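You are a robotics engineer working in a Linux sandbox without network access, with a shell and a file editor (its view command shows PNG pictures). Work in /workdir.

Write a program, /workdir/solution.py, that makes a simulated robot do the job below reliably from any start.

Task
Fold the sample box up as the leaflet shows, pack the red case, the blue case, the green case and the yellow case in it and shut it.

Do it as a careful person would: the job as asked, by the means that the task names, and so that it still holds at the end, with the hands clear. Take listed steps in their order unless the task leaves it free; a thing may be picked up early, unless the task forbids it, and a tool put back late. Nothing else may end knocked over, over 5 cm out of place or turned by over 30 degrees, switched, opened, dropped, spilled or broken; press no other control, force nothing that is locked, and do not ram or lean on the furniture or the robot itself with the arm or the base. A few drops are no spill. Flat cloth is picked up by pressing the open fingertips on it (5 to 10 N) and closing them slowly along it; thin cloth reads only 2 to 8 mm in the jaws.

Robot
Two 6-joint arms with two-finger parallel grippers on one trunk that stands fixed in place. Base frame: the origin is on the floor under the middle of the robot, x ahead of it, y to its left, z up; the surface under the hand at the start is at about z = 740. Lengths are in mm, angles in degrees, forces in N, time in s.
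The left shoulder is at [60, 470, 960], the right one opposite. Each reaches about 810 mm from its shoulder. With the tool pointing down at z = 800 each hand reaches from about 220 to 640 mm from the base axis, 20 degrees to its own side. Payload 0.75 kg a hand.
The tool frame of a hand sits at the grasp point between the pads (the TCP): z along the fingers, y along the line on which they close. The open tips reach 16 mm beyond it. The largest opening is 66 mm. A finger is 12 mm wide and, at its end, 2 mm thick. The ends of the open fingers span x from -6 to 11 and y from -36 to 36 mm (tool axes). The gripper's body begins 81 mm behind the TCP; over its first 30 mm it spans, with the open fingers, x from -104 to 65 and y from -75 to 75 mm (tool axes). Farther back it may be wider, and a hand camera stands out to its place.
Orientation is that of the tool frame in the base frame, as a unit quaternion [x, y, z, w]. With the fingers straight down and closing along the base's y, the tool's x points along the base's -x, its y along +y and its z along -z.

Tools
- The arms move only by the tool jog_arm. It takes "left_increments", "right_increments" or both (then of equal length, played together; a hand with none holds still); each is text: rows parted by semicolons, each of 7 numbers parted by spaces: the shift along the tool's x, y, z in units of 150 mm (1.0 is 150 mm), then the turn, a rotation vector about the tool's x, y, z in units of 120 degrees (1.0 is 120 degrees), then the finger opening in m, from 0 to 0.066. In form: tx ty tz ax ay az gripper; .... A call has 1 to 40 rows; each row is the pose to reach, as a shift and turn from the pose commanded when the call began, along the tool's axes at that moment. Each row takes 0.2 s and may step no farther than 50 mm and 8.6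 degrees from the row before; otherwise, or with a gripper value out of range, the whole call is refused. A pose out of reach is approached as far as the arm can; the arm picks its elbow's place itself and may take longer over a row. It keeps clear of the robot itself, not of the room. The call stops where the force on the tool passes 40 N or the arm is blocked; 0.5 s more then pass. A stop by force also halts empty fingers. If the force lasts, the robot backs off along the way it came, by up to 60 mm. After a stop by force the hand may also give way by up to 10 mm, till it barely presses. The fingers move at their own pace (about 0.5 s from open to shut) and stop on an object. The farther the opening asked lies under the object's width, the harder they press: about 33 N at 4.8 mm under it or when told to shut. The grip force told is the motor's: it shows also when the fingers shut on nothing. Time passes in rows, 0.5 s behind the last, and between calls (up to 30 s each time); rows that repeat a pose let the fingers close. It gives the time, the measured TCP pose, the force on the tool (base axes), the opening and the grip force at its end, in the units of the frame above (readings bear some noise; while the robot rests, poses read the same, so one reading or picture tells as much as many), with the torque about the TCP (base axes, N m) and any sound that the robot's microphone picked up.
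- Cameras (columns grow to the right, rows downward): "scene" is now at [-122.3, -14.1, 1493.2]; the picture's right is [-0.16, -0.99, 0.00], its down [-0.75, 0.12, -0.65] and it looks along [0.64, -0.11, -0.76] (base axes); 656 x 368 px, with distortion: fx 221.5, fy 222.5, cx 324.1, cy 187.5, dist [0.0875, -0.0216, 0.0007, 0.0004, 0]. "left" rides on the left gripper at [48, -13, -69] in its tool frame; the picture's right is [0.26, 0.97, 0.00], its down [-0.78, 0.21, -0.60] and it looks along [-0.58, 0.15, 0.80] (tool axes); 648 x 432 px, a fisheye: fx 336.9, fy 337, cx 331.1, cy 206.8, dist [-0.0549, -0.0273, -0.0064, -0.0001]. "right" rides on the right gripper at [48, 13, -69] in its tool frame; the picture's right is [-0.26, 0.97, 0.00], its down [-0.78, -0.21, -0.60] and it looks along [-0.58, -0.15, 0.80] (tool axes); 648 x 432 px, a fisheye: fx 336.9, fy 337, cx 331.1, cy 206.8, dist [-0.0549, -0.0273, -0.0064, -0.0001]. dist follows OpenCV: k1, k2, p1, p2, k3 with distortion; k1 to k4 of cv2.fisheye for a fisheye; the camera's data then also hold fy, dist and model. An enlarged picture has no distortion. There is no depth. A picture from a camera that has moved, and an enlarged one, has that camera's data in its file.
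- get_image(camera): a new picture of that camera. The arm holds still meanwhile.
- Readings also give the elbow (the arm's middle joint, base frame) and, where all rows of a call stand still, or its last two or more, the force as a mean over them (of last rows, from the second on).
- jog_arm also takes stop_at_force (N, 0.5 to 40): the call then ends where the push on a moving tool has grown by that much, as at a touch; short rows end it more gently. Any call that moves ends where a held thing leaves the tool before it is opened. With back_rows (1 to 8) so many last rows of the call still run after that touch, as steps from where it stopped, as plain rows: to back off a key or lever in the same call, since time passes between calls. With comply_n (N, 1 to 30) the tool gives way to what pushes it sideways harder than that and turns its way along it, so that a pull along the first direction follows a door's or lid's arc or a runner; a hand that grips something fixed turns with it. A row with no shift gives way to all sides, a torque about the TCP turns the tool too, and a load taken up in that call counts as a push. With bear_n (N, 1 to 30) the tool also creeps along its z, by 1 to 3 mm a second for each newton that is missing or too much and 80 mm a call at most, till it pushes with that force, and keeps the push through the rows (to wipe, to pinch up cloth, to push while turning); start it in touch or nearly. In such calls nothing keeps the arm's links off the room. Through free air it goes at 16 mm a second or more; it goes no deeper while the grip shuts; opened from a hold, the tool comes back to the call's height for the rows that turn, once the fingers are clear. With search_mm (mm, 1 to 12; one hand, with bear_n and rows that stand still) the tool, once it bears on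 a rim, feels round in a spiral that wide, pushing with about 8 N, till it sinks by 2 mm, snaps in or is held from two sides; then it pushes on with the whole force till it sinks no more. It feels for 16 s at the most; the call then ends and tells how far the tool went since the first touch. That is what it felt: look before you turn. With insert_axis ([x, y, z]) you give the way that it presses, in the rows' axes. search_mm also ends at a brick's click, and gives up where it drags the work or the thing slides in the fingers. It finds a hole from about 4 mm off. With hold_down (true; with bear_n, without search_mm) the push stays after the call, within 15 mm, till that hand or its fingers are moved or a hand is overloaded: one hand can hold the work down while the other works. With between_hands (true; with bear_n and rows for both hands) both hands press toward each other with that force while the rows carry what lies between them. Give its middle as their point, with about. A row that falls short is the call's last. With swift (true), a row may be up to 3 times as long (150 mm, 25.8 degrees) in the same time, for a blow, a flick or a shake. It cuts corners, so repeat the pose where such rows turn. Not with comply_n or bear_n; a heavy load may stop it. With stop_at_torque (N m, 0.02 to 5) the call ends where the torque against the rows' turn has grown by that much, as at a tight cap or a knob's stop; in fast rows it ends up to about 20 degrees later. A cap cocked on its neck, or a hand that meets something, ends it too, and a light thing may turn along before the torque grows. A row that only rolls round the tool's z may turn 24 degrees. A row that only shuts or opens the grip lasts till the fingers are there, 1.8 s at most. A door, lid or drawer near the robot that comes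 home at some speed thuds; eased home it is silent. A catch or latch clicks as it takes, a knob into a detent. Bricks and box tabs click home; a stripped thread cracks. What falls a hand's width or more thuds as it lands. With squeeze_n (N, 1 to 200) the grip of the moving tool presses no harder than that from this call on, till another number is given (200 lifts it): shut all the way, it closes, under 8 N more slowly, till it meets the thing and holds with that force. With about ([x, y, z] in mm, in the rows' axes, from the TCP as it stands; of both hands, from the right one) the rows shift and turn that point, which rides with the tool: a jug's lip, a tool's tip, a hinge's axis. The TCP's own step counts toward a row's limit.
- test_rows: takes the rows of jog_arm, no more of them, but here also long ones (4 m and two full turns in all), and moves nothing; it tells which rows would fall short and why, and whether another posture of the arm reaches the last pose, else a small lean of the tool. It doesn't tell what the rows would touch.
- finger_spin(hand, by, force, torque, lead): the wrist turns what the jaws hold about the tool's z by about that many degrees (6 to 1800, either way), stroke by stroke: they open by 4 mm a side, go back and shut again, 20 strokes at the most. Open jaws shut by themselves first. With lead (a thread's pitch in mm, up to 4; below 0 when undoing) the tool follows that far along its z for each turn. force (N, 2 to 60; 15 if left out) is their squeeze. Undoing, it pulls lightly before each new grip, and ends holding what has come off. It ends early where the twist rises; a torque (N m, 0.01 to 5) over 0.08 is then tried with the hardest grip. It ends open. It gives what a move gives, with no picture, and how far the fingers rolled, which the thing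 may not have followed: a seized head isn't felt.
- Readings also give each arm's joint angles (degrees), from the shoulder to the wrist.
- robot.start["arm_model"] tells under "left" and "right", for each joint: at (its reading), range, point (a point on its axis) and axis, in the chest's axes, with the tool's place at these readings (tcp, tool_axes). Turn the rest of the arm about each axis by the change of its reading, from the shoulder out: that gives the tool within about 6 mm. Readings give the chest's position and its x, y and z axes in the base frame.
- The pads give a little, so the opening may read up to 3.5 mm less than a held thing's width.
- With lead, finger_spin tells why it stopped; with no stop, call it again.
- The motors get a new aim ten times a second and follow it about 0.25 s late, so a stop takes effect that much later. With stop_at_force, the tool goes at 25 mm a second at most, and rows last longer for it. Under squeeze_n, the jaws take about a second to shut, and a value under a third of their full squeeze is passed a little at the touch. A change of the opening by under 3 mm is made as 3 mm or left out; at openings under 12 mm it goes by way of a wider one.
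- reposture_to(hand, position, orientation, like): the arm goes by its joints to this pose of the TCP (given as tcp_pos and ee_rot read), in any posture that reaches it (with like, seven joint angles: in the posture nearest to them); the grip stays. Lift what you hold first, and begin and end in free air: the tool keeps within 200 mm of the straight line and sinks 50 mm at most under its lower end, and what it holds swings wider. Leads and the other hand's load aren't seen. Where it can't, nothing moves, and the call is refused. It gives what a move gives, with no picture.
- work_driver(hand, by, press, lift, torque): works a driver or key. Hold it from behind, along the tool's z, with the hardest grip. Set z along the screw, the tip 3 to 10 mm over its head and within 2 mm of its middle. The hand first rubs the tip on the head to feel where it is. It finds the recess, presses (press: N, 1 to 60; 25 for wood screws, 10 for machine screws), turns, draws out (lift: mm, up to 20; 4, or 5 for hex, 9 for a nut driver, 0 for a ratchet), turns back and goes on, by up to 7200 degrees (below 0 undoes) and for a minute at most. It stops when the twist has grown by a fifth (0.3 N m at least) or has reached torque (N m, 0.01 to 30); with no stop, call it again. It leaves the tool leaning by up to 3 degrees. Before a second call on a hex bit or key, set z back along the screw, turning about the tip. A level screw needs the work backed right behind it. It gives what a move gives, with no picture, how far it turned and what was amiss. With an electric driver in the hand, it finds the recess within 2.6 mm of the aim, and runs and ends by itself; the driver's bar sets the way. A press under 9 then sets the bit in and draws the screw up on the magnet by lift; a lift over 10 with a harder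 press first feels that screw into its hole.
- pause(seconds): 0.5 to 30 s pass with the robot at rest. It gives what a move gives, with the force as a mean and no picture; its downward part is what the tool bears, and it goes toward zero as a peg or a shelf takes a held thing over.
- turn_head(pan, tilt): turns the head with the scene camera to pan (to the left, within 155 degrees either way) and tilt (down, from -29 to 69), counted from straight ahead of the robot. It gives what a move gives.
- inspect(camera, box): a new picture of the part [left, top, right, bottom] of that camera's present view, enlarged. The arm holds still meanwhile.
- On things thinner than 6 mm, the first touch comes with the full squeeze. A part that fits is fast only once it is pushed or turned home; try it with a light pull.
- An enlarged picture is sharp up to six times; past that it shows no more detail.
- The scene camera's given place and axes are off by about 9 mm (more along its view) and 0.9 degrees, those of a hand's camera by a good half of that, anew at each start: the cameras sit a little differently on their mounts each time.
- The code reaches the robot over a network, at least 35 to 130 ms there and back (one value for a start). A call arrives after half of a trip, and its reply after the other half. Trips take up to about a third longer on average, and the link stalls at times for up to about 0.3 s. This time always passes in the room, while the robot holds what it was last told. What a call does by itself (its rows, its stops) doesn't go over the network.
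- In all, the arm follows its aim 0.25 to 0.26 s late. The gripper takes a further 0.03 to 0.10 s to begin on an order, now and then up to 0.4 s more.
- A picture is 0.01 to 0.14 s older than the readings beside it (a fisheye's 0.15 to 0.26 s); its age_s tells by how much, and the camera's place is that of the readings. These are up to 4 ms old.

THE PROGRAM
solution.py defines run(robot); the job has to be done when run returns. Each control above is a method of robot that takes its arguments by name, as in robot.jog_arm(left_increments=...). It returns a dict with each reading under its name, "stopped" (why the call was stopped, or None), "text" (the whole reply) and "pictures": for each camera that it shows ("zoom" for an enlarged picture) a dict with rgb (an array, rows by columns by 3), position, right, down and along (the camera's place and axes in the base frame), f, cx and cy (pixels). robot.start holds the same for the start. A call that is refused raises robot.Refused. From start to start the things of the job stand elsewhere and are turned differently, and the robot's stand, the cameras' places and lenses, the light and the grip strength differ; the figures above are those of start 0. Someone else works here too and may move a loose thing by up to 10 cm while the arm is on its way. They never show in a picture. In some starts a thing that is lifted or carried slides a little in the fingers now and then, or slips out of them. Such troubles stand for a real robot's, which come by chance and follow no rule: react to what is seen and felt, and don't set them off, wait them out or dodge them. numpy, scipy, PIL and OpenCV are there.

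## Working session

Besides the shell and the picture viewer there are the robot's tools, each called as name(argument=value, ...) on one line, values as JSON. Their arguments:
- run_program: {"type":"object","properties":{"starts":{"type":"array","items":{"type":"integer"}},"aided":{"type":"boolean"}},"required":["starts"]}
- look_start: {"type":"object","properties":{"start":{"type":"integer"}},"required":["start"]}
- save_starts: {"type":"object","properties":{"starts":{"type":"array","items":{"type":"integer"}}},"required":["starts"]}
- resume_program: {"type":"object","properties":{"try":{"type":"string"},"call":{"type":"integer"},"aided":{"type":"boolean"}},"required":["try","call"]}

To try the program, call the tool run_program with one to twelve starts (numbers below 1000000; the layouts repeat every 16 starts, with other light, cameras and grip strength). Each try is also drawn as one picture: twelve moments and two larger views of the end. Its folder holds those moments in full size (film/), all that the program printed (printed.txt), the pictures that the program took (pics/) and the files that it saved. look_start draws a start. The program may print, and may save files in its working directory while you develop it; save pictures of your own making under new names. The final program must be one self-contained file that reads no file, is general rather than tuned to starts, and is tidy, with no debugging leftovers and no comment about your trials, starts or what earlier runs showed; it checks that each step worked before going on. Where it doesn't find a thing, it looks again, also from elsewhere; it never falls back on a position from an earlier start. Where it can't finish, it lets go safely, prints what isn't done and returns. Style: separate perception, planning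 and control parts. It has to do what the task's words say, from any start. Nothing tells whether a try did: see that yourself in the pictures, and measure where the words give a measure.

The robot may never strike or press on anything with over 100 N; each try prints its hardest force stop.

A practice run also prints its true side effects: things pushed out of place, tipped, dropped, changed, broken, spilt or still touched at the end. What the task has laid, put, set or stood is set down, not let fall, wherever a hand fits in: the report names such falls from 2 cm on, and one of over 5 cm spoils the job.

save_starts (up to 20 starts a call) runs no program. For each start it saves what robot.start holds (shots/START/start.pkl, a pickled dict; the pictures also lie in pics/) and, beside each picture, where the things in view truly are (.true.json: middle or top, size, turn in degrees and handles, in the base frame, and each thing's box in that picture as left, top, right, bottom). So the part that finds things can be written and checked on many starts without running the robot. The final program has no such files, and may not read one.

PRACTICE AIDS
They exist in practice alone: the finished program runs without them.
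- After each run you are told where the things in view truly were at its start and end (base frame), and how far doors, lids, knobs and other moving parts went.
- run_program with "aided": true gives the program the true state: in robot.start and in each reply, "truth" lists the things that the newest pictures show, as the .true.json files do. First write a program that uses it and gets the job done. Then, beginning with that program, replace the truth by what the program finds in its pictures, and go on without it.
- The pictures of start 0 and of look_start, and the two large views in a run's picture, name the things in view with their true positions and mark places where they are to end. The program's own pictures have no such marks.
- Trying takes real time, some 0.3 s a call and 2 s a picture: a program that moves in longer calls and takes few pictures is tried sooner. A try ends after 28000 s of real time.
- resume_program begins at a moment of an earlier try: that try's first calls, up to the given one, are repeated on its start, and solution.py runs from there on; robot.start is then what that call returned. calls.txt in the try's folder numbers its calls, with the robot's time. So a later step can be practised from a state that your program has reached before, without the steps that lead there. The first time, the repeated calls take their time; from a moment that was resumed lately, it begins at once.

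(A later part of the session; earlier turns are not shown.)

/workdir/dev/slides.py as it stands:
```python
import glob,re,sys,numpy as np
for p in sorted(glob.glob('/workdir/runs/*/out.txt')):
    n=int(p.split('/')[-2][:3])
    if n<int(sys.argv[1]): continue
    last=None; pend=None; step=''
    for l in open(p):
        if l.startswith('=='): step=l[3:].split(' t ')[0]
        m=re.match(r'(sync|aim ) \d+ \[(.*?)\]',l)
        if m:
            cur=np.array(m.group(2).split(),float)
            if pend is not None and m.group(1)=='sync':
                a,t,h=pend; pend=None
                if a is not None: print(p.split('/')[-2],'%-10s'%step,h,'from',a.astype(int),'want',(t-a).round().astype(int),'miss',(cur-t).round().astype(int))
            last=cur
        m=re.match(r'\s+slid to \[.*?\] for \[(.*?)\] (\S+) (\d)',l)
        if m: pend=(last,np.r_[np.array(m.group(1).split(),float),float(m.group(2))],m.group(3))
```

```bash
cd /workdir; grep -n "def crack_strokes" -A26 src/plan.py; sed -n '/sync 279/,/sync 309/p' runs/124_start64/out.txt | cut -c1-150; python3 dev/slides.py 124 | tail -50 | cut -c1-150
```

```text
195:def crack_strokes(hinge, width, alongs, tilt=36):
196-    """Set the outer finger on the table and draw it against the edge of a flat flap. Close bit by bit while
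197-    the inner one comes down and pins the card beside the flap; then tilt the hand about the inner one."""
198-    hard = (0, 0, -30)
199-    for hand, along, lean, flip in variants(alongs):
200-        def outer(beyond, slant=5.0, opening=66):
201-            return jaws((width + beyond, -CARD / 2), 1, -slant, opening, flip, lean)
202-
203-        def inner(t, opening):
204-            return jaws((width - 58, CARD / 2), -1, t, opening, flip, lean)
205-        yield Stroke(hand, crease_frame(hinge, along),
206-                     hover=[Way(raised(outer(7), 9), 66)],
207-                     touch=[Way(outer(7), force=(0, 0, -8), pace=4, rest=1)],
208-                     draw=[Way(outer(-3), force=(-2, 0, -8), pace=2.5)],
209-                     press=[Way(outer(0), force=(-3, 0, -18), pace=8, rest=1), Way(outer(0), force=hard, rest=2)],
210-                     lift=[Way(outer(0, slant, opening), opening, hard, rest=2, snap=True)
211-                           for slant, opening in ((3.8, 62.5), (2.8, 59), (1.8, 55.5))]
212-                     + [Way(inner(0, 58), 32, hard, rest=1, snap=True), Way(inner(16, 56), force=hard, pace=3.3)],
213-                     tilt=[Way(inner(tilt, 51), force=hard, pace=6)],
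214-                     leave=[Way(inner(tilt - 10, 64), 66, (0, 0, -4), pace=8), Way(raised(outer(6, 0), 17), pace=12)])
215-
216-
217-def lift_path(width, start, angle):
218-    """Where the tip of an upright finger is when its face, set beside the edge of a flap at the start
219-    angle, has pushed it to this angle."""
220-    grip = np.clip(width * sin(start) - CARD / 2, 4.0, 14.0)
221-    if angle <= 90:
sync 279 [378. -11.  19.] err [-0.7  0.2 -0.6]  
   r press tip [ -2.1 -31.1   1.9] off [-2.1 -1.1 -0.9] F [-1.  -1.8 10.8] w 0.9 0.1  
   l press tip [ -0.4 191.    2.9] off [-0.4  1.   0.1] F [-0.2  0.9 14. ] w 0.0 0.1  
   slid to [341.1 -23.1   7.3] for [342.5 -20. ] 7.74 2 hands
sync 309 [370. -14.  17.] err [-1.1  0.3 -0.5]  
124_start64 side-      2 from [297  23  32] want [ 96 -43 -24] miss [-10  12  11]
124_start64 front ear+ 2 from [390  -5  21] want [-48 -15 -13] miss [36  9 11]
124_start64 front ear+ 2 from [378 -11  19] want [-36  -9 -11] miss [28  6  9]
124_start64 front ear+ 2 from [370 -14  17] want [-28  -6  -9] miss [22  3  7]
124_start64 front ear+ 2 from [365 -17  15] want [-22  -3  -7] miss [18  3  5]
124_start64 front ear+ 2 from [360 -17  13] want [-18  -3  -5] miss [14  2  4]
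124_start64 front ear+ 2 from [357 -18  12] want [-14  -2  -4] miss [8 2 3]
124_start64 front ear+ 2 from [351 -18  11] want [-21  -2   0] miss [3 0 1]
124_start64 wing-      2 from [323  -4  12] want [94 14 -4] miss [-12   1   0]
124_start64 wing-      2 from [411   7   6] want [ -6 -42   0] miss [5 6 0]
124_start65 side-      2 from [331 -43 -39] want [ 74 -22  26] miss [-48  18 -16]
124_start65 side-      2 from [357 -47 -29] want [ 48 -18  16] miss [-35  11 -11]
124_start65 side-      2 from [370 -54 -24] want [ 35 -11  11] miss [-27   8  -8]
124_start65 back ear+  2 from [390 -57 -20] want [-72  37   7] miss [14 -6 -3]
124_start65 back ear+  2 from [332 -27 -16] want [-14  37   0] miss [ 6 -5  0]
124_start65 front ear- 2 from [323   3 -16] want [ 70 -23   0] miss [-12   5  -3]
124_start65 wing+      2 from [408 -12 -23] want [-53   7  10] miss [19 -4 -6]
124_start65 wing+      2 from [374  -9 -19] want [-19   4   6] miss [ 8 -1 -3]
124_start66 side+      2 from [444 -20  16] want [-102  -15  -20] miss [38  3 10]
124_start66 side+      2 from [380 -32   6] want [-38  -3 -10] miss [26  0  8]
124_start66 side+      2 from [369 -35   4] want [-26   0  -8] miss [16  0  5]
124_start66 side-      2 from [345 -36  -2] want [60  1  6] miss [-13   0  -3]
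124_start66 back ear+  2 from [393 -31   1] want [-38  26   0] miss [15 -8  1]
124_start66 wing-      2 from [366   4   1] want [14  6 -5] miss [ 1 -2  2]
124_start67 side-      2 from [320 -65  13] want [85  0 -8] miss [-8  3  4]
124_start67 back ear+  2 from [402 -58  10] want [-84   8  -5] miss [18 -2  3]
124_start67 back ear-  2 from [333 -52   9] want [ 47   2 -12] miss [-1  1  4]
124_start67 wing+      2 from [388 -40   1] want [-33 -25   0] miss [10  5  2]
124_start68 side-      2 from [325 -91   0] want [92 -4  0] miss [-12   3   1]
124_start68 back ear+  2 from [425 -87   3] want [-58  82   0] miss [ 16 -16   1]
124_start68 back ear+  2 from [384 -21   4] want [-16  16   0] miss [ 8 -4  1]
124_start68 wing-      2 from [376   5   5] want [  4   5 -12] miss [ 5 -1  5]
124_start69 side-      2 from [ 336 -160   30] want [ 56   5 -22] miss [-4 -1 12]
124_start69 back ear+  2 from [ 398 -150   21] want [-68 100 -14] miss [ 16 -16   4]
124_start69 back ear-  2 from [347 -68  12] want [33  3 -4] miss [-1  1  2]
124_start69 wing-      2 from [379 -44   9] want [38 54  0] miss [-2 -8  1]
124_start69 wing-      2 from [423  -3   6] want [ -18 -107    0] miss [ 6 14  2]
124_start70 side+      2 from [ 409 -122   12] want [-16  -3  -7] miss [10 -2  5]
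124_start70 back ear+  2 from [ 401 -125    9] want [-84  60   0] miss [ 16 -11   0]
124_start70 back ear-  2 from [333 -78   9] want [47 28  0] miss [-2 -2 -1]
124_start70 wing-      2 from [367 -47   8] want [50 -3  0] miss [-6  2  0]
124_start71 side-      2 from [343 -92   1] want [50 12  9] miss [-12  -1  -4]
124_start71 back ear+  2 from [381 -80   6] want [-51  45  -4] miss [ 16 -11   2]
124_start71 back ear-  2 from [345 -48   4] want [ 10  -2 -10] miss [ 4 -1  4]
124_start71 wing-      2 from [333 -25  -3] want [47  5  0] miss [-8  0 -1]
```

```bash
cd /workdir; wc -l src/*; ls runs | tail -20
```

```text
      0 src/__pycache__
     93 src/armmodel.py
    133 src/boxmodel.py
    221 src/control.py
    114 src/geom.py
      6 src/head.txt
     16 src/main.py
    702 src/plan.py
    644 src/skills.py
    202 src/track.py
    481 src/vision.py
     15 src/work.py
   2627 total
117_start61
117_start63
117_start78
118_start61
119_start61
120_start61
121_start61
122_start61
123_start61
124_start64
124_start65
124_start66
124_start67
124_start68
124_start69
124_start70
124_start71
125_start71
126_start71
127_start71wc: src/__pycache__: Is a directory
```

```bash
cd /workdir; cat src/skills.py | sed -n 1,420p
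```

```text
from plan import *
import sys  # dev

# ======================================================================================
# Skills
# ======================================================================================


TABLE = block((190, 800), (-560, 560), (TABLE_Z,))


def around(xy, size):
    return block(xy[0] + vec(-size, size), xy[1] + vec(-size, size), (TABLE_Z + CASE_HEIGHT,))


class Cell:
    """The robot, and what its cameras tell."""

    def __init__(self, robot):
        self.robot = robot
        self.estimate = Estimate(robot.start)
        self.motion = Motion(robot, self.estimate)
        self.hands = self.motion.hands
        self.gains = {}
        self.room = Room(None, {})
        self.searched = {}      # the poses of cases that a search has found, until they are taken
        self.astray = {}        # where a case that has to be looked for has left the hand

    def solids(self):
        return [s for h in self.hands.values() for s in arm_solids(h.name, h.tool, h.width)]

    def picture(self, camera):
        return self.robot.get_image(camera=camera)["pictures"][camera]

    def zoom(self, points, margin=6, name="scene"):
        """An enlarged picture that holds these points of the base frame."""
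        whole = self.overview if name == "scene" else self.estimate.hand_view(name, self.hands[name].read)
        pixels = project(whole, apply(inverse(self.estimate.camera(name, whole)), points))
        size = vec(*whole["rgb"].shape[1::-1])
        low = np.clip(pixels.min(0) - margin, 0, size - 60)
        high = np.clip(pixels.max(0) + margin, low + 60, size)
        return self.robot.inspect(camera=name, box=[int(v) for v in (*low, *high)])["pictures"]["zoom"]

    def parked(self):
        return [name for name, hand in self.hands.items() if gap_between(hand.goal, park_pose(name))[0] < 1]

    def corners(self, names=PANELS):
        poses = panel_poses(self.estimate.angles)
        return np.vstack([apply(self.estimate.box @ poses[n], np.c_[PANELS[n][3], np.zeros(len(PANELS[n][3]))])
                          for n in names])

    def find_box(self):
        est = self.estimate
        self.robot.turn_head(pan=0, tilt=55)
        self.overview = self.picture("scene")
        place = find_blank(self.overview, est.camera("scene", self.overview), self.solids())
        est.reset(est.BOX, place, (30, 30, 5))
        zoom = self.zoom(self.corners(), 10)
        fits = []
        middle = vec(0, (FLAP_END_V + INNER_END_V) / 2, 0)
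        state = est.x.copy(), est.cov.copy()
        for guess in (place, vec(*apply(on_table(*place), 2 * middle)[:2], wrap(place[2] + 180))):
            est.x, est.cov = state[0].copy(), state[1].copy()
            est.reset(est.BOX, guess, (30, 30, 5))
            fits.append((est.see_box("scene", zoom, self.solids(), (20, 14, 10, 6, 4, 3, 3)), est.x, est.cov))
        print("blank", place, [int(f[0][0]) for f in fits])  # dev
        _, est.x, est.cov = max(fits, key=lambda f: f[0][0])
        self.gains["scene"] = colour_gains(zoom, est.camera("scene", zoom), est.box)
        self.first_yaw = est.x[est.BOX][2]

    def look_at_table(self):
        """Find the cases, and the first time also whatever else stands on the table."""
        picture = self.zoom(TABLE)
        camera = self.estimate.camera("scene", picture)
        clear = clear_view(picture, camera, self.solids(), 2)
        found = {colour: find_case(picture, camera, self.gains["scene"], colour, clear) for colour in CASE_SPOTS}
        self.room.cases = self.searched | {colour: case for colour, case in found.items()
                                           if case is not None and lies_flat(self.searched.get(colour, case))}
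        if self.room.distances is None:
            known = [self.corners([name]) for name in PANELS]
            known += [apply(case, case_block(0, 20, 48)) for case in self.room.cases.values()]
            self.room.distances = find_obstacles(picture, camera, clear, known)

    def view(self, name, points):
        picture = self.zoom(points, 13, name)
        camera = self.estimate.camera(name, picture)
        cases = [apply(case, case_block(0, 22, 44)) for case in self.room.cases.values()]
        return View(name, picture, camera, self.gains[name], clear_view(picture, camera, self.solids() + cases, 4), points)

    def observe(self, *hinges, place_only=False):
        """Look where the box lies now and how it is folded; these hinges have been worked on."""
        est = self.estimate
        for _ in range(4):
            before = est.state
            guesses = likely_states(before, hinges[0]) if hinges else [before]
            points = np.vstack([state_corners(guess) for guess in guesses])
            fit = BoxFit([self.view(name, points) for name in ["scene"] + self.parked()], before)
            est.state = fit.place(before) if place_only else fit.solve(guesses, hinges)
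            if np.abs(est.state - before)[:3] @ (1, 1, 3) < 16:
                break
        if len(self.parked()) == 2:
            self.look_at_table()

    def see_case(self, colour, hand):
        picture = self.picture(hand)
        camera = self.estimate.camera(hand, picture)
        return find_case(picture, camera, self.gains[hand], colour, clear_view(picture, camera, self.solids(), 2),
                         self.room.cases[colour][:2, 3])

    def case_view(self, colour, name, points):
        picture = self.zoom(points, 4, name)
        camera = self.estimate.camera(name, picture)
        others = [apply(case, case_block(0, 21, 44)) for case in self.room.without([colour]).cases.values()]
        return CaseView(picture, camera, self.gains[name], colour, clear_view(picture, camera, self.solids() + others, 1))


class Hands(Cell):
    """Moves of the hands that every step is made of."""

    def room_at(self, hand, tool, opening, gap=12, cases=()):
        """By how many mm a hand at this pose is farther from the box, the cases and the room than it has to be."""
        points = hand_points(hand, tool, opening)
        return min(box_clearance(apply(inverse(self.estimate.box), points), self.estimate.angles) - gap,
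                   apply(tool, BODY_POINTS[hand])[:, 2].min() - TABLE_Z - 8,
                   self.room.clearance(np.eye(4)[None], Shadow(points - TABLE_Z * UP, lambda p: p[:, :2]))[0] - 4,
                   *(case_clearance(points, case) - 5 for case in cases))

    def travel(self, hand, tool, grip=None, height=110, pace=46, **options):
        other = next(h for h in self.hands.values() if h.name != hand)
        others = arm_points(other.name, other.tool, other.width)
        opening = max(self.hands[hand].width, grip or 0)

        def room_at(T):
            return min(self.room_at(hand, T, opening), arms_apart(others, arm_points(hand, T, opening)) - 28)
        poses = find_route(hand, self.hands[hand].goal, tool, height, room_at)
        self.motion.move(hand, Way(poses[0], pace=25), *[Way(T, grip, pace=pace) for T in poses[1:-1]],
                         Way(poses[-1], grip, pace=25), free=True, **options)

    def park(self, *hands):
        for hand in hands or sorted(SIDE, key=lambda h: -self.hands[h].tip[2]):
            if gap_between(self.hands[hand].goal, park_pose(hand))[0] > 1:
                self.travel(hand, park_pose(hand), WIDE_OPEN)

    def retreat(self):
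        """Let go and get both hands clear, wherever they were stopped."""
        for _ in range(4):
            with contextlib.suppress(Stopped):
                for hand in self.hands.values():
                    self.motion.reposture(hand.name, raised(hand.read, 8))
                for hand in self.hands.values():
                    if hand.tip[2] < TABLE_Z + 110:
                        opening = min(hand.width + 12, WIDE_OPEN)
                        self.motion.move(hand.name, Way(hand.goal, opening, rest=3), Way(hand.goal @ pose((0, 0, -45)), pace=8))
                return self.park()
        raise Failed("the hands are caught")

    def calibrate(self, hand):
        """Look at the flat blank from several sides, to learn where the hand and its camera truly are."""
        est, s = self.estimate, SIDE[hand]
        views = [((0, 20 + 40 * s, 45), 20, 0), ((0, 30 * s, 110), 10, 60), ((0, 60 + 60 * s, 120), 15, -60),
                 ((-20, 60 + 130 * s, 90), -10, 0), ((20, 60 * s, 100), 30, 0),
                 ((0, 60, 160), 10, 30), ((0, 60 + 90 * s, 150), 0, -30), ((0, 90 * s, 140), 20, 0)]
        matched = 0
        for at, lean, roll in views:
            p = apply(est.box, at)
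            p[0] = np.clip(p[0], 300, 440)
            poses = [tip_at(p, leaning(bearing(hand, p), lean + more, roll)) for more in (0, 10, 20, 30)]
            T = next((T for T in poses if joint_margin(hand, T) > 3 and self.room_at(hand, T, WIDE_OPEN) > 0), None)
            if T is None or matched == 4:
                continue
            self.travel(hand, T, WIDE_OPEN, height=90)
            picture = self.picture(hand)
            if hand in self.gains:
                matched += est.match_box(hand, picture, self.solids(), (40, 30, 20, 12, 8, 5, 3, 3) if matched < 2 else (16, 10, 6, 3, 3))
            else:
                est.see_fingers(hand, picture, self.hands[hand].width)
                self.gains[hand] = colour_gains(picture, est.camera(hand, picture), est.box)
        self.park(hand)
        if matched < 2:
            raise Failed(f"the {hand} hand's camera does not find the box")

    def survey(self):
        for hand in SIDE:
            self.motion.reposture(hand, park_pose(hand))
        self.find_box()
        self.look_at_table()
        for hand in SIDE:
            self.calibrate(hand)
        self.room.distances = None
        self.look_at_table()
        state = self.estimate.state
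        self.estimate.state = BoxFit([self.view(hand, state_corners(state)) for hand in SIDE], state).aim(state)

    def approach(self, stroke):
        way = stroke.first.seen_from(self.estimate.box)
        self.travel(stroke.hand, way.tool, way.grip)

    def aim(self, stroke):
        """Look once more where the box is, and set the hand exactly at the stroke's start."""
        self.observe(place_only=True)
        self.motion.move(stroke.hand, stroke.first.seen_from(self.estimate.box), free=True)
        self.motion.settle(stroke.hand)

    def do(self, stroke, *runs, push=0.0, **options):
        """Play runs of a stroke, with a force (base axes) on top of the planned one."""
        for run in runs:
            ways = [way.seen_from(self.estimate.box) for way in stroke.runs[run]]
            for way in ways:
                way.force += push
            self.motion.move(stroke.hand, *ways, **options)
            self.note(stroke, run)  # dev


class Handling(Hands):
    """Moving the cases and the box."""

    def packed(self):
        """The poses in the box frame of the cases that lie upright and well within it."""
        poses = {colour: inverse(self.estimate.box) @ case for colour, case in self.room.cases.items() if lies_flat(case)}
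        return {colour: pose(CARD * UP) @ T for colour, T in poses.items()
                if not distance_to_block(apply(T, case_block())[:, :2], vec(-74, -57), vec(74, 62)).any()}

    def look_down_on(self, xy):
        """Bring a hand's camera over a point of the table. Gives the hand, or None."""
        options = [(hand, tip_at((*xy, TABLE_Z + 95), leaning(bearing(hand, (*xy, 0)), lean, roll)))
                   for lean in (0, 15, 30, 45) for hand in sorted(SIDE, key=lambda h: -SIDE[h] * xy[1]) for roll in (0, 180, 90, -90)]
        for hand, tool in options:
            if joint_margin(hand, tool) > 4 and self.room_at(hand, tool, WIDE_OPEN) > 0:
                self.travel(hand, tool, WIDE_OPEN)
                return hand
        return None

    def search_case(self, colour):
        """Find a case whichever way up it lies: with the head's camera where it slipped and on the whole table,
        then with a hand's camera from above."""
        free = self.room.distances > 8
        places = [self.astray.pop(colour)] if colour in self.astray else []
        places.append(self.estimate.box[:2, 3])
        sightings = [self.case_view(colour, "scene", points).locate(free) for points in [around(xy, 160) for xy in places] + [TABLE]]
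        print("   sightings", sightings)  # dev
        places = [xy for xy, area in sightings if area > 900] + [xy for xy, area in sightings if 150 < area <= 900] + places
        for xy in places + [vec(x, y) for x in (330, 560) for y in (-380, -130, 130, 380)]:
            from_head = self.case_view(colour, "scene", around(xy, 130))
            hand = self.look_down_on(xy)
            if hand:
                views = [from_head, self.case_view(colour, hand, around(xy, 75))]
                self.park(hand)
                near = np.hypot(MAP_X[:, None] - xy[0], MAP_Y - xy[1]) < 110
                case, area = max((fit_case(views, view.locate(free & near)[0]) for view in views), key=lambda fit: fit[1])
                if area > 600:
                    if lies_flat(case):
                        case[2, 3] = TABLE_Z
                    self.room.cases[colour] = self.searched[colour] = case
                    return
        raise Failed(f"the {colour} case is not to be seen")

    def case_move(self, colour, case, targets):
        others = self.room.without([colour]).cases.values()

        def room_at(hand, tool, opening):
            return self.room_at(hand, tool, opening, 4, others)
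        for opening in (62, 50):
            move = find_case_move(list(case_picks(case, opening, room_at)), targets(), room_at)
            if move:
                return *move, opening
        return None

    def carry(self, colour, targets):
        """Take a case to the first of the targets() that a hand can take it to. False if there is none."""
        case = self.room.cases[colour]
        move = self.case_move(colour, case, targets)
        if move is None:
            return False
        name, planned, put, opening = move
        hand = self.hands[name]
        self.travel(name, planned @ pose((0, 0, -60)), opening)
        seen = self.searched.pop(colour) if colour in self.searched else self.see_case(colour, name)
        if seen is not None and np.linalg.norm(seen[:2, 3] - case[:2, 3]) < 20:
            turned = wrap(heading(seen[:, 0]) - heading(case[:, 0]), 90)
            pick = pose(seen[:3, 3], rz(turned)) @ pose(-case[:3, 3]) @ planned
            self.motion.move(name, Way(pick @ pose((0, 0, -28))), free=True)
            self.motion.settle(name)
            self.motion.move(name, Way(pick, pace=8))
            self.motion.move(name, Way(pick, 0, rest=6), squeeze_n=200)
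            print("   grip", colour, name, hand.width, hand.tip - apply(pick, TIP), lean_of(pick), lean_of(put))  # dev
            if abs(hand.width - CASE_WIDTH + 1) < 4:
                self.set_down(colour, hand, put)
                if not upright(put @ inverse(planned) @ case):
                    self.astray[colour] = hand.tip[:2]
            self.motion.move(name, Way(hand.goal, min(hand.width + 12, WIDE_OPEN), rest=4), Way(hand.goal @ pose((0, 0, -28)), pace=8))
        self.park()
        self.observe()
        return True

    def set_down(self, colour, hand, put):
        try:
            self.travel(hand.name, raised(put, 62), height=70, pace=30, carrying=True)
            self.motion.move(hand.name, Way(raised(put, 24), pace=12), free=True, carrying=True)
            self.motion.settle(hand.name, carrying=True)
            self.motion.move(hand.name, Way(put, force=(0, 0, -3), pace=5, rest=1), carrying=True)
            print("   put", hand.width, hand.tip - apply(put, TIP), hand.felt)  # dev
        except Stopped:
            self.astray[colour] = hand.tip[:2]
            raise

    def set_aside(self, colour, taken=np.zeros((0, 2))):
        """Put a case down within easy reach, out of the way of the box and of the taken points. One that
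        is not upright is turned as far toward that as one grip allows. False if no hand can take it."""
        places = spare_places(colour, self.estimate.box, np.vstack([taken, self.corners()[:, :2]]), self.room)

        def on_edge():
            edges = (place @ resting_case(90) for place in places[:8] + places[24::5])
            return (edge for edge in edges if self.case_move(colour, edge, lambda: places))
        ways = [lambda: places, on_edge, lambda: [place @ resting_case(180) for place in places]]
        return any(self.carry(colour, targets) for targets in ways[:1 if upright(self.room.cases[colour]) else 3])

    def slide_box(self, target):
        """Press on the card and slide it."""
        est = self.estimate
        ends = np.array([est.box, target])
        choices = (task.choice(ends, self.room, 2) for task in slide_tasks(est.angles, self.packed().values()))
        strokes = [stroke for stroke in next(filter(None, choices), ()) if stroke]
        if not strokes:
            raise Failed("no hand can slide the box")
        for stroke in strokes:
            self.approach(stroke)
            self.aim(stroke)
            self.do(stroke, "press")
        start, presses = est.box, {stroke.hand: stroke.runs["press"][0] for stroke in strokes}
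        held = {name: apply(inverse(start), self.hands[name].tip) for name in presses}
        leads = {name: np.zeros(3) for name in presses}
        for _ in range(4):
            short = {name: (apply(target, held[name]) - self.hands[name].tip) * (1, 1, 0) for name in presses}
            if max(np.linalg.norm(v) for v in short.values()) < 3:
                break
            for name, v in short.items():
                leads[name] += v if leads[name].any() else 4 * unit(v)
            self.motion.run({name: [Way(pose(leads[name]) @ target @ way.tool, force=way.force, pace=12)]
                             for name, way in presses.items()})
        tips = [self.hands[name].tip for name in presses]
        marks = list(held.values())
        yaw = heading(tips[1] - tips[0]) - heading(marks[1] - marks[0]) if len(tips) > 1 else heading(start[:, 0])
        est.x[est.BOX] = (*(tips[0] - rz(yaw) @ marks[0])[:2], wrap(yaw))
        print("   slid to", est.x[est.BOX], "for", target[:2, 3], heading(target[:, 0]), len(tips), "hands")  # dev
        self.motion.run({name: [Way(est.box @ way.tool, force=(0, 0, -4)), Way(raised(est.box @ way.tool, 15), pace=5)]
                         for name, way in presses.items()})
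        self.park()
        self.observe()

    def arrange(self, task, *later):
        """The worker and the holder for a task. If need be, cases are put out of the way, and the box is
        moved to where the hands reach it, for the later tasks too."""
        for _ in range(20):
            box, angles, room = self.estimate.box, self.estimate.angles, self.room.without(self.packed())
            chosen = task.choice(box[None], room, 4)
            if chosen:
                taken = room.placed(box[None], chosen[0].shadow.low)[0]
                blockers = room.near(taken, 12)
            else:
                target = find_place(task, later, box, angles, room, self.first_yaw)
                way = np.vstack([slide_between(box, [target], f) for f in np.linspace(0.2, 1, 9)])
                rims = room.placed(way, blank_shadow(angles).low)
                taken = np.vstack(rims)
                blockers = room.near(taken, 8) + room.near(rims[-1], 20)
            if self.astray:
                self.search_case(next(iter(self.astray)))
            elif blockers:
                if not self.set_aside(blockers[0], taken):
                    raise Failed(f"no hand can take the {blockers[0]} case out of the way")
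            elif chosen:
                return chosen
            else:
                self.slide_box(target)
        raise Failed("the box would not go to where the hands reach it")


class Job(Handling):
    """The steps of the leaflet. Each is tried until the pictures show it done."""

    def until(self, what, done, step, tries, hinges=()):
        self.made = collections.Counter()       # the strokes of each kind that this step has taken
        for _ in range(tries):
            if done():
                return
            try:
                step()
                self.park()
            except Stopped:
                print("   STOP", sys.exc_info()[1])  # dev
                self.retreat()
            self.observe(*hinges)
        if not done():
            raise Failed(what)

    def angle(self, hinge):
        return self.estimate.angles[hinge]

    def crack(self, hinge, *later):
        """Start a flap that lies flat. The finger has met its edge once it has pushed the box along a little."""
        stroke, _ = self.arrange(crack_task(hinge), *later)
        est, hand = self.estimate, self.hands[stroke.hand]
        outward = (est.box @ stroke.frame)[:3, 0]
        self.approach(stroke)
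        self.aim(stroke)
        self.do(stroke, "touch")
        for pull in np.arange(2, 12, 1.5):
            self.do(stroke, "draw", push=-pull * outward)
            short = stroke.miss("draw", inverse(est.box) @ hand.tool)[0]
            if short < 0.5:
                break
        est.x[est.BOX] += min(short - 3, 0) * outward
        self.do(stroke, "press")
        hand.feel_table()
        push = np.clip(hand.felt[2] - 28, -9, 4) * UP
        self.do(stroke, "lift", push=push - 5 * outward, squeeze_n=(17, 24)[self.made["crack"] % 2])
        self.made["crack"] += 1
        self.do(stroke, "tilt", push=push, squeeze_n=10)
        self.do(stroke, "leave")

    def hold(self, holder):
```

```bash
cd /workdir; cat src/skills.py | sed -n 420,650p; cat src/main.py
```

```text
    def hold(self, holder):
        self.approach(holder)
        self.aim(holder)
        if "pinch" in holder.runs:
            self.do(holder, "reach")
            self.do(holder, "pinch", squeeze_n=15)
        self.do(holder, "press")
        if apply(holder.runs["press"][-1].tool, TIP)[2] < 10 and "pinch" not in holder.runs:
            self.hands[holder.hand].feel_table()

    def release(self, worker, holder):
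        self.do(worker, "leave")
        self.park(worker.hand)
        self.do(holder, "leave")

    def fold(self, task, *later):
        """Fold a part beyond its place and keep it there a while, so that the crease sets."""
        worker, holder = self.arrange(task, *later)
        self.hold(holder)
        self.approach(worker)
        self.aim(worker)
        self.do(worker, *(run for run in ("fold", "press") if run in worker.runs))
        self.motion.pause(6)
        self.made["fold"] += 1
        self.release(worker, holder)

    def fold_flap(self, hinge, *later):
        def step():
            if self.angle(hinge) < 11:
                self.crack(hinge, sweep_task(hinge, self.estimate.angles), *later)
            else:
                self.fold(sweep_task(hinge, self.estimate.angles), *later)

        def up():
            return self.angle(hinge) > FLAPS[hinge].enough - np.clip(self.made["fold"] - 2, 0, 5)
        self.until(f"the {hinge} is not up", up, step, 24, [hinge])

    def fold_ear(self, ear, *later):
        self.until(f"the {ear} is not in", lambda: self.angle(ear) > (70 if "front" in ear else 86),
                   lambda: self.fold(ear_task(ear, self.estimate.angles), *later), 4, [ear])

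    def stand_front(self):
        sprung = [round(self.angle(hinge)) for hinge in ("front", "top", "inner")]
        worker, holder = self.arrange(roll_task(*sprung) if sprung[0] > 20 else roll_task())
        self.hold(holder)
        self.approach(worker)
        self.aim(worker)
        self.do(worker, "stand", squeeze_n=200)
        return worker, holder

    def crease_top(self):
        worker, holder = self.stand_front()
        self.do(worker, "crease")
        self.motion.pause(3)
        self.do(worker, "back")
        self.park(worker.hand)
        self.do(holder, "leave")

    def square_side(self, side):
        """A side that leans out lifts its ear into the way of the inner wall."""
        stroke, _ = self.arrange(Task(square_strokes(side)), roll_task())
        self.approach(stroke)
        self.aim(stroke)
        self.do(stroke, "pinch", "leave", squeeze_n=200)
        self.park()
        self.observe(side)

    def roll_front(self):
        for side in ("side+", "side-"):
            if self.angle(side) < 83:
                self.square_side(side)
        worker, holder = self.stand_front()
        hand = self.hands[worker.hand]
        self.motion.clicks, self.pressed = 0, False
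        self.do(worker, "roll")
        if worker.miss("roll", inverse(self.estimate.box) @ hand.tool)[2] > 12:
            print("   roll stuck")  # dev
            self.do(worker, "back")
            self.park(worker.hand)
            self.do(holder, "leave")
            return
        self.do(worker, "swing")
        self.lock_tabs(worker)
        self.release(worker, holder)

    def lock_tabs(self, stroke):
        self.do(stroke, "pinch", squeeze_n=200)
        for _ in range(2):
            if self.hands[stroke.hand].width > 10.5:
                self.do(stroke, "again")
        self.do(stroke, "drag", squeeze_n=10)
        for _ in range(2):
            if not self.motion.clicks:
                self.do(stroke, "rock", squeeze_n=200)

    def pinch_front(self):
        stroke, _ = self.arrange(Task(pinch_strokes()))
        self.approach(stroke)
        self.aim(stroke)
        self.do(stroke, "reach")
        self.lock_tabs(stroke)
        self.do(stroke, "leave")
        self.pressed = False

    def press_ridge(self):
        stroke, _ = self.arrange(Task(ridge_strokes()))
        self.approach(stroke)
        self.aim(stroke)
        self.do(stroke, "press", "leave")
        self.seated, self.pressed = self.motion.clicks > 0, True

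    def fold_front(self):
        def rolled():
            return self.angle("front") > 80 and self.angle("top") + self.angle("inner") > 165

        def step():
            if rolled():
                self.pinch_front() if self.pressed else self.press_ridge()
            elif self.angle("front") + self.angle("top") + self.angle("inner") < 8:
                self.crack("top", roll_task())
            elif self.angle("top") + self.angle("inner") < 48:
                self.crease_top()
            else:
                self.roll_front()
        self.seated = self.pressed = False
        self.until("the front wall is not locked", lambda: rolled() and self.seated, step, 20, ["front", "top", "inner"])

    def pack(self, colour, *later):
        def in_place():
            case = self.packed().get(colour)
            return case is not None and colour not in self.astray and (self.made["no grip"] or any(
                np.abs(apply(inverse(packed_pose(spot)) @ case, case_block())[:, :2]).max() < 30 for spot in CASE_SPOTS))

        def step():
            if colour in self.astray:
                self.search_case(colour)
            elif colour not in self.room.cases:
                return self.search_case(colour)
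            if lies_flat(self.room.cases[colour]):
                side = "left" if (inverse(self.estimate.box) @ self.room.cases[colour])[1, 3] > 0 else "right"
                self.arrange(Task(put_strokes(colour, side)), *later)
            if colour in self.room.cases and not (self.carry(colour, lambda: free_spots(colour, self.estimate.box, self.room))
                                                  or self.set_aside(colour)):
                self.made["no grip"] += 1
        self.until(f"the {colour} case is not packed", in_place, step, 10)

    def check_cases(self, *later):
        for colour in CASE_SPOTS:
            self.pack(colour, *later)

    def raise_back(self):
        """Lift the lid by its flap so that a finger gets under it, and stand the back wall up with it."""
        angles = self.estimate.angles
        holders = list(floor_strokes([{**angles, "back": back} for back in (60, 96)], self.packed().values()))
        scoop = Task(back_strokes(max(angles["back"], 4)), holders)
        if angles["back"] < 3.5:
            worker, holder = self.arrange(Task(lift_strokes(angles["flap"], 40), holders), scoop, lid_task())
            self.hold(holder)
            self.approach(worker)
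            self.aim(worker)
            self.do(worker, "pinch", "lift", squeeze_n=200)
        else:
            worker, holder = self.arrange(scoop, lid_task())
            self.hold(holder)
            self.approach(worker)
            self.aim(worker)
            self.do(worker, "fold")
            self.motion.pause(5)
        self.release(worker, holder)

    def lower_lid(self, hand):
        """Bring the lid to where the edge of its flap is just above the front wall."""
        for _ in range(5):
            self.observe("back", "lid")
            short = 71 - (self.angle("back") + self.angle("lid") - 90)
            print("   lid short", short)  # dev
            if abs(short) < 1.3:
                return
            self.motion.move(hand.name, Way(raised(hand.goal, -np.clip(1.3 * short, -6, 6)), force=hand.force, pace=2))

    def close_lid(self):
        worker, holder = self.arrange(lid_task())
        lid, pusher = self.hands[worker.hand], self.hands[holder.hand]
        self.hold(holder)
        self.approach(worker)
        self.aim(worker)
        self.do(worker, "fold")
        self.do(holder, "off")
        self.do(worker, "low")
        self.lower_lid(lid)
        self.do(holder, "brace")
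        height = lid.tip[2]
        for k in range(8):
            self.motion.move(lid.name, Way(raised(lid.goal, -4), force=(0, 0, -3), pace=2))
            self.note(worker, "tuck")  # dev
            if height - lid.tip[2] > 12:
                break
            if k >= 3:
                self.motion.move(pusher.name, Way(raised(pusher.goal, 5), force=pusher.force, pace=2))
        self.do(holder, "leave")
        for force in range(3, 16, 2):
            self.do(worker, "press", push=-force * UP)
            if worker.miss("press", inverse(self.estimate.box) @ lid.tool)[2] < 0:
                break
        self.motion.pause(5)
        self.do(worker, "leave")

    def shut_lid(self):
        def shut():
            return self.angle("back") > 82 and self.angle("back") + self.angle("lid") > 176
        self.until("the lid is not shut", shut, lambda: self.raise_back() if self.angle("back") < 25 else self.close_lid(),
                   7, ["back", "lid", "flap"])

    def steps(self):
        sides = [crack_task("side-"), crack_task("side+")]
        front = [crack_task("top"), roll_task()]
        lid = [crack_task("wing-"), crack_task("wing+"), crack_task("flap"), lid_task()]
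        return ([("side+", lambda: self.fold_flap("side+", sides[0], *front)),
                 ("side-", lambda: self.fold_flap("side-", *front))]
                + [(ear, lambda ear=ear: self.fold_ear(ear, *front)) for ear in ("back ear+", "back ear-", "front ear+", "front ear-")]
                + [("front", self.fold_front)]
                + [(colour, lambda colour=colour: self.pack(colour, *lid)) for colour in CASE_SPOTS]
                + [("checking the cases", lambda: self.check_cases(*lid))]
                + [(hinge, lambda k=k, hinge=hinge: self.fold_flap(hinge, *lid[k + 1:])) for k, hinge in enumerate(("wing-", "wing+", "flap"))]
                + [("checking the cases again", lambda: self.check_cases(lid_task())), ("lid", self.shut_lid)])
from skills import *


def run(robot):
    job = Job(robot)
    todo = [("looking round", job.survey)] + job.steps()
    try:
        while todo:
            todo[0][1]()
            todo.pop(0)
    except (Failed, robot.Refused) as reason:
        print(f"Stopped: {reason}. Not done: {', '.join(name for name, _ in todo)}.")
        try:
            job.retreat()
        except (Failed, robot.Refused):
            print("The hands could not be taken clear.")
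```

```bash
cd /workdir; cat src/control.py; cat src/work.py
```

```text
from track import *

# ======================================================================================
# Control
# ======================================================================================

HAND_DOWN = np.diag([-1.0, 1.0, -1.0])
PRESSED_IN = 0.6                # how much lower a fingertip reads when it presses hard


class Stopped(Failed):
    """The robot ended a move by itself."""


def tip_at(point, R, part=(0, 0, 0)):
    """The tool's pose with the middle of the tips (or a part beside it, in tool axes) at a point."""
    return pose(point, R) @ pose(-TIP - vec(*part))


def raised(T, mm):
    return pose((0, 0, mm)) @ T


def raised_to(T, height):
    return raised(T, max(0.0, height - apply(T, TIP)[2]))


class Hand:
    """One arm: what it was told, what it reads, and how its joints trail their command."""

    def __init__(self, name, start, estimate):
        self.name, self.estimate = name, estimate
        self.command = self.goal = None
        self.grip = WIDE_OPEN
        self.trim = np.zeros((2, 6))        # learnt lag of each joint, turning down and up
        self.sense = np.zeros(6)            # which way each joint last turned
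        self.force = np.zeros(3)
        self.touches = 0
        self.take(start)

    def take(self, reply):
        self.read = tool_reading(reply, self.name)
        self.width = reply[self.name + "_grip_width"]
        self.felt = vec(*reply[self.name + "_contact_force"])

    @property
    def tool(self):
        return self.estimate.tool(self.name, self.read)

    @property
    def tip(self):
        return apply(self.tool, TIP)

    def commands(self, steps):
        """The poses to command so that the tool goes through these (pose, force) steps, in spite of
        its sag and of the dead band of its joints."""
        q_now = joints_for(self.name, self.read if self.force @ self.force < 1 else self.read_goal)
        commands, self.turned = [], np.zeros(6, bool)
        for tool, force in steps:
            q = self.estimate.joints(self.name, tool)
            frames = joint_frames(self.name, q)
            sag, band = sag_and_friction(frames)
            push = JOINT_GIVE * joint_torques(frames, apply(tool, TIP), force)
            bearing_down = (np.abs(push) > 0.3) & (force @ force > 50)
            moves = np.abs(q - q_now) > np.where(bearing_down, 0.6, 0.05)
            self.sense = np.where(moves, np.sign(q - q_now), np.where(bearing_down, np.sign(push), self.sense))
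            self.turned |= moves
            q_now = np.where(moves, q, q_now)
            lag = self.sense * band * np.where(bearing_down, 0.5, 1) + np.where(self.sense > 0, self.trim[1], self.trim[0])
            commands.append(tool_at(self.name, q - sag + lag + push))
        self.read_goal = tool_at(self.name, q)
        return commands

    def slacken(self):
        """After a stop the arm is told to stay where it is."""
        q = joints_for(self.name, self.read)
        self.command = tool_at(self.name, q - sag_and_friction(joint_frames(self.name, q))[0])
        self.goal, self.force = self.tool, np.zeros(3)

    def feel_table(self):
        """While the tip presses on flat card: learn by how much its height is off."""
        miss = self.tip[2] - apply(self.goal, TIP)[2] + PRESSED_IN
        if abs(miss) < (2.5 if self.touches else 7):
            self.touches += 1
            self.estimate.lift[self.name] -= miss * max(1 / self.touches, 0.4)

    def learn(self):
        """After a free move: take part of what each joint fell short into its lag."""
        short = self.estimate.joints(self.name, self.goal) - joints_for(self.name, self.read)
        for j in np.flatnonzero(self.turned & (np.abs(short) < 1.5)):
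            row = int(self.sense[j] > 0)
            gain = 0.6 if short[j] * self.sense[j] > 0 else 0.3
            self.trim[row, j] = np.clip(self.trim[row, j] + gain * short[j], -0.6, 0.6)


class Way:
    """A waypoint: the tool's pose, the opening (None: as before), the force to push with at the tip, the pace
    in mm a row, the rows to rest there, and whether the opening is asked for at once instead of bit by bit."""

    def __init__(self, tool, grip=None, force=(0, 0, 0), pace=20.0, rest=0, snap=False):
        self.tool, self.grip, self.force, self.pace, self.rest, self.snap = tool, grip, vec(*force), pace, rest, snap

    def seen_from(self, T):
        return Way(T @ self.tool, self.grip, T[:3, :3] @ self.force, self.pace, self.rest, self.snap)


class Motion:
    """Moves one or both hands through waypoints given as true poses."""

    def __init__(self, robot, estimate):
        self.robot = robot
        self.hands = {name: Hand(name, robot.start, estimate) for name in SIDE}
        self.clicks = 0

    def take(self, reply):
        for hand in self.hands.values():
            hand.take(reply)
        self.reply = reply
        self.clicks += (reply.get("heard") or "").count("click")
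        return reply

    def pause(self, seconds):
        self.take(self.robot.pause(seconds=seconds))

    def command(self, name, tool):
        """Command a pose outright."""
        orientation = Rotation.from_matrix(tool[:3, :3]).as_quat().tolist()
        if self.take(self.robot.reposture_to(hand=name, position=tool[:3, 3].tolist(), orientation=orientation))["stopped"]:
            self.halt(self.reply["stopped"])
        self.hands[name].command = tool

    def halt(self, reason):
        for hand in self.hands.values():
            hand.slacken()
        raise Stopped(reason)

    def reposture(self, name, tool):
        self.command(name, tool)
        self.hands[name].goal, self.hands[name].force = self.hands[name].tool, np.zeros(3)

    def steps(self, paths):
        """Cut waypoints, played together, into rows of (pose, force, opening) for each hand."""
        last = {n: Way(self.hands[n].goal, self.hands[n].grip, self.hands[n].force) for n in paths}
        rows = {n: [] for n in paths}
        for ways in zip(*paths.values()):
            count = 1
            for name, way in zip(paths, ways):
                mm, degrees = gap_between(last[name].tool, way.tool)
                count = max(count, int(np.ceil(max(mm / way.pace, degrees / min(6.0, way.pace * 0.6)))))
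            rest = max(way.rest for way in ways)
            for name, way in zip(paths, ways):
                a = last[name]
                grip = a.grip if way.grip is None else way.grip
                for k in range(1, count + rest + 1):
                    f = min(k / count, 1.0)
                    tool = blend(a.tool @ pose(TIP), way.tool @ pose(TIP), f) @ pose(-TIP)
                    rows[name].append((tool, a.force + f * (way.force - a.force), a.grip + max(f, way.snap) * (grip - a.grip)))
                last[name] = Way(way.tool, grip, way.force)
        return rows

    def run(self, paths, free=False, carrying=False, **options):
        """paths: for each hand that moves, its waypoints. free: nothing is touched at their end."""
        rows = self.steps(paths)
        poses, grips = {}, {}
        for name, steps in rows.items():
            hand = self.hands[name]
            poses[name] = hand.commands([step[:2] for step in steps])
            grips[name] = [step[2] for step in steps]
            hand.goal, hand.force = steps[-1][:2]
        self.play(poses, grips, options, carrying)
        for name in paths if free else ():
            hand = self.hands[name]
            if (vec(*gap_between(hand.goal, hand.tool)) > (16, 4)).any():
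                print("   RESYNC", name, gap_between(hand.goal, hand.tool))  # dev
                self.command(name, hand.command)
            hand.learn()

    def play(self, poses, grips, options, carrying=False):
        """Send commanded poses, with rows put in where a step would be too long. Card that slips from
        between the fingers ends a call and slackens both arms; the rest is then sent again."""
        todo = [{name: (poses[name][k], grips[name][k]) for name in poses} for k in range(len(next(iter(poses.values()))))]
        while todo:
            rows, last = [], {name: self.hands[name].command for name in poses}
            for step in todo:
                gaps = np.array([gap_between(last[name], step[name][0]) for name in poses])
                count = int(np.ceil(max((gaps / (45.0, 8.0)).max(), 1e-6)))
                rows += [{name: (blend(last[name], step[name][0], i / count), step[name][1]) for name in poses}
                         for i in range(1, count + 1)]
                last = {name: step[name][0] for name in poses}
            batch, texts = rows[:40], {}
            for name in poses:
                hand = self.hands[name]
                numbers = [np.r_[nudge_of(inverse(hand.command) @ row[name][0]) / ([150] * 3 + [120] * 3),
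                                 np.clip(row[name][1], 0, WIDE_OPEN) / 1000] for row in batch]
                texts[name + "_increments"] = ";".join(" ".join("%.6f" % v for v in row) for row in numbers)
                hand.command, hand.grip = batch[-1][name]
            stopped = self.take(self.robot.jog_arm(**texts, **options))["stopped"]
            if "out of reach" in self.reply["text"]:
                stopped = "a pose was out of reach"
                print([l for l in self.reply["text"].split("\n") if "out of reach" in l])  # dev
            todo = rows[40:]
            if stopped:
                if carrying or "left the tool" not in stopped:
                    self.halt(stopped)
                print("   (", stopped, ")")  # dev
                done = re.search(r"row (\d+)", stopped)
                done = int(done.group(1)) if done else len(batch)
                for name in sorted(SIDE, key=lambda n: n in poses):
                    self.command(name, rows[done - 1][name][0] if name in poses else self.hands[name].command)
                todo = rows[done:]

    def move(self, name, *ways, free=False, **options):
        self.run({name: list(ways)}, free, **options)

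    def settle(self, name, tolerance=1.0, tries=4, **options):
        """Close in on the goal in free air."""
        hand = self.hands[name]
        for _ in range(tries):
            if np.linalg.norm(hand.tip - apply(hand.goal, TIP)) < tolerance:
                break
            self.move(name, Way(hand.goal), free=True, **options)
from control import *


def leaning(azimuth, lean, roll=0.0):
    """The tool's axes with the fingers down, leant by lean so that they point toward azimuth; at roll 0
    the camera is on the side that they point away from."""
    return rz(azimuth) @ ry(-lean) @ rz(roll) @ HAND_DOWN


def bearing(hand, point):
    return heading(vec(*point) - shoulder(hand))


def park_pose(hand):
    return pose((300, 430 * SIDE[hand], 990), leaning(-85 * SIDE[hand], 18))
```

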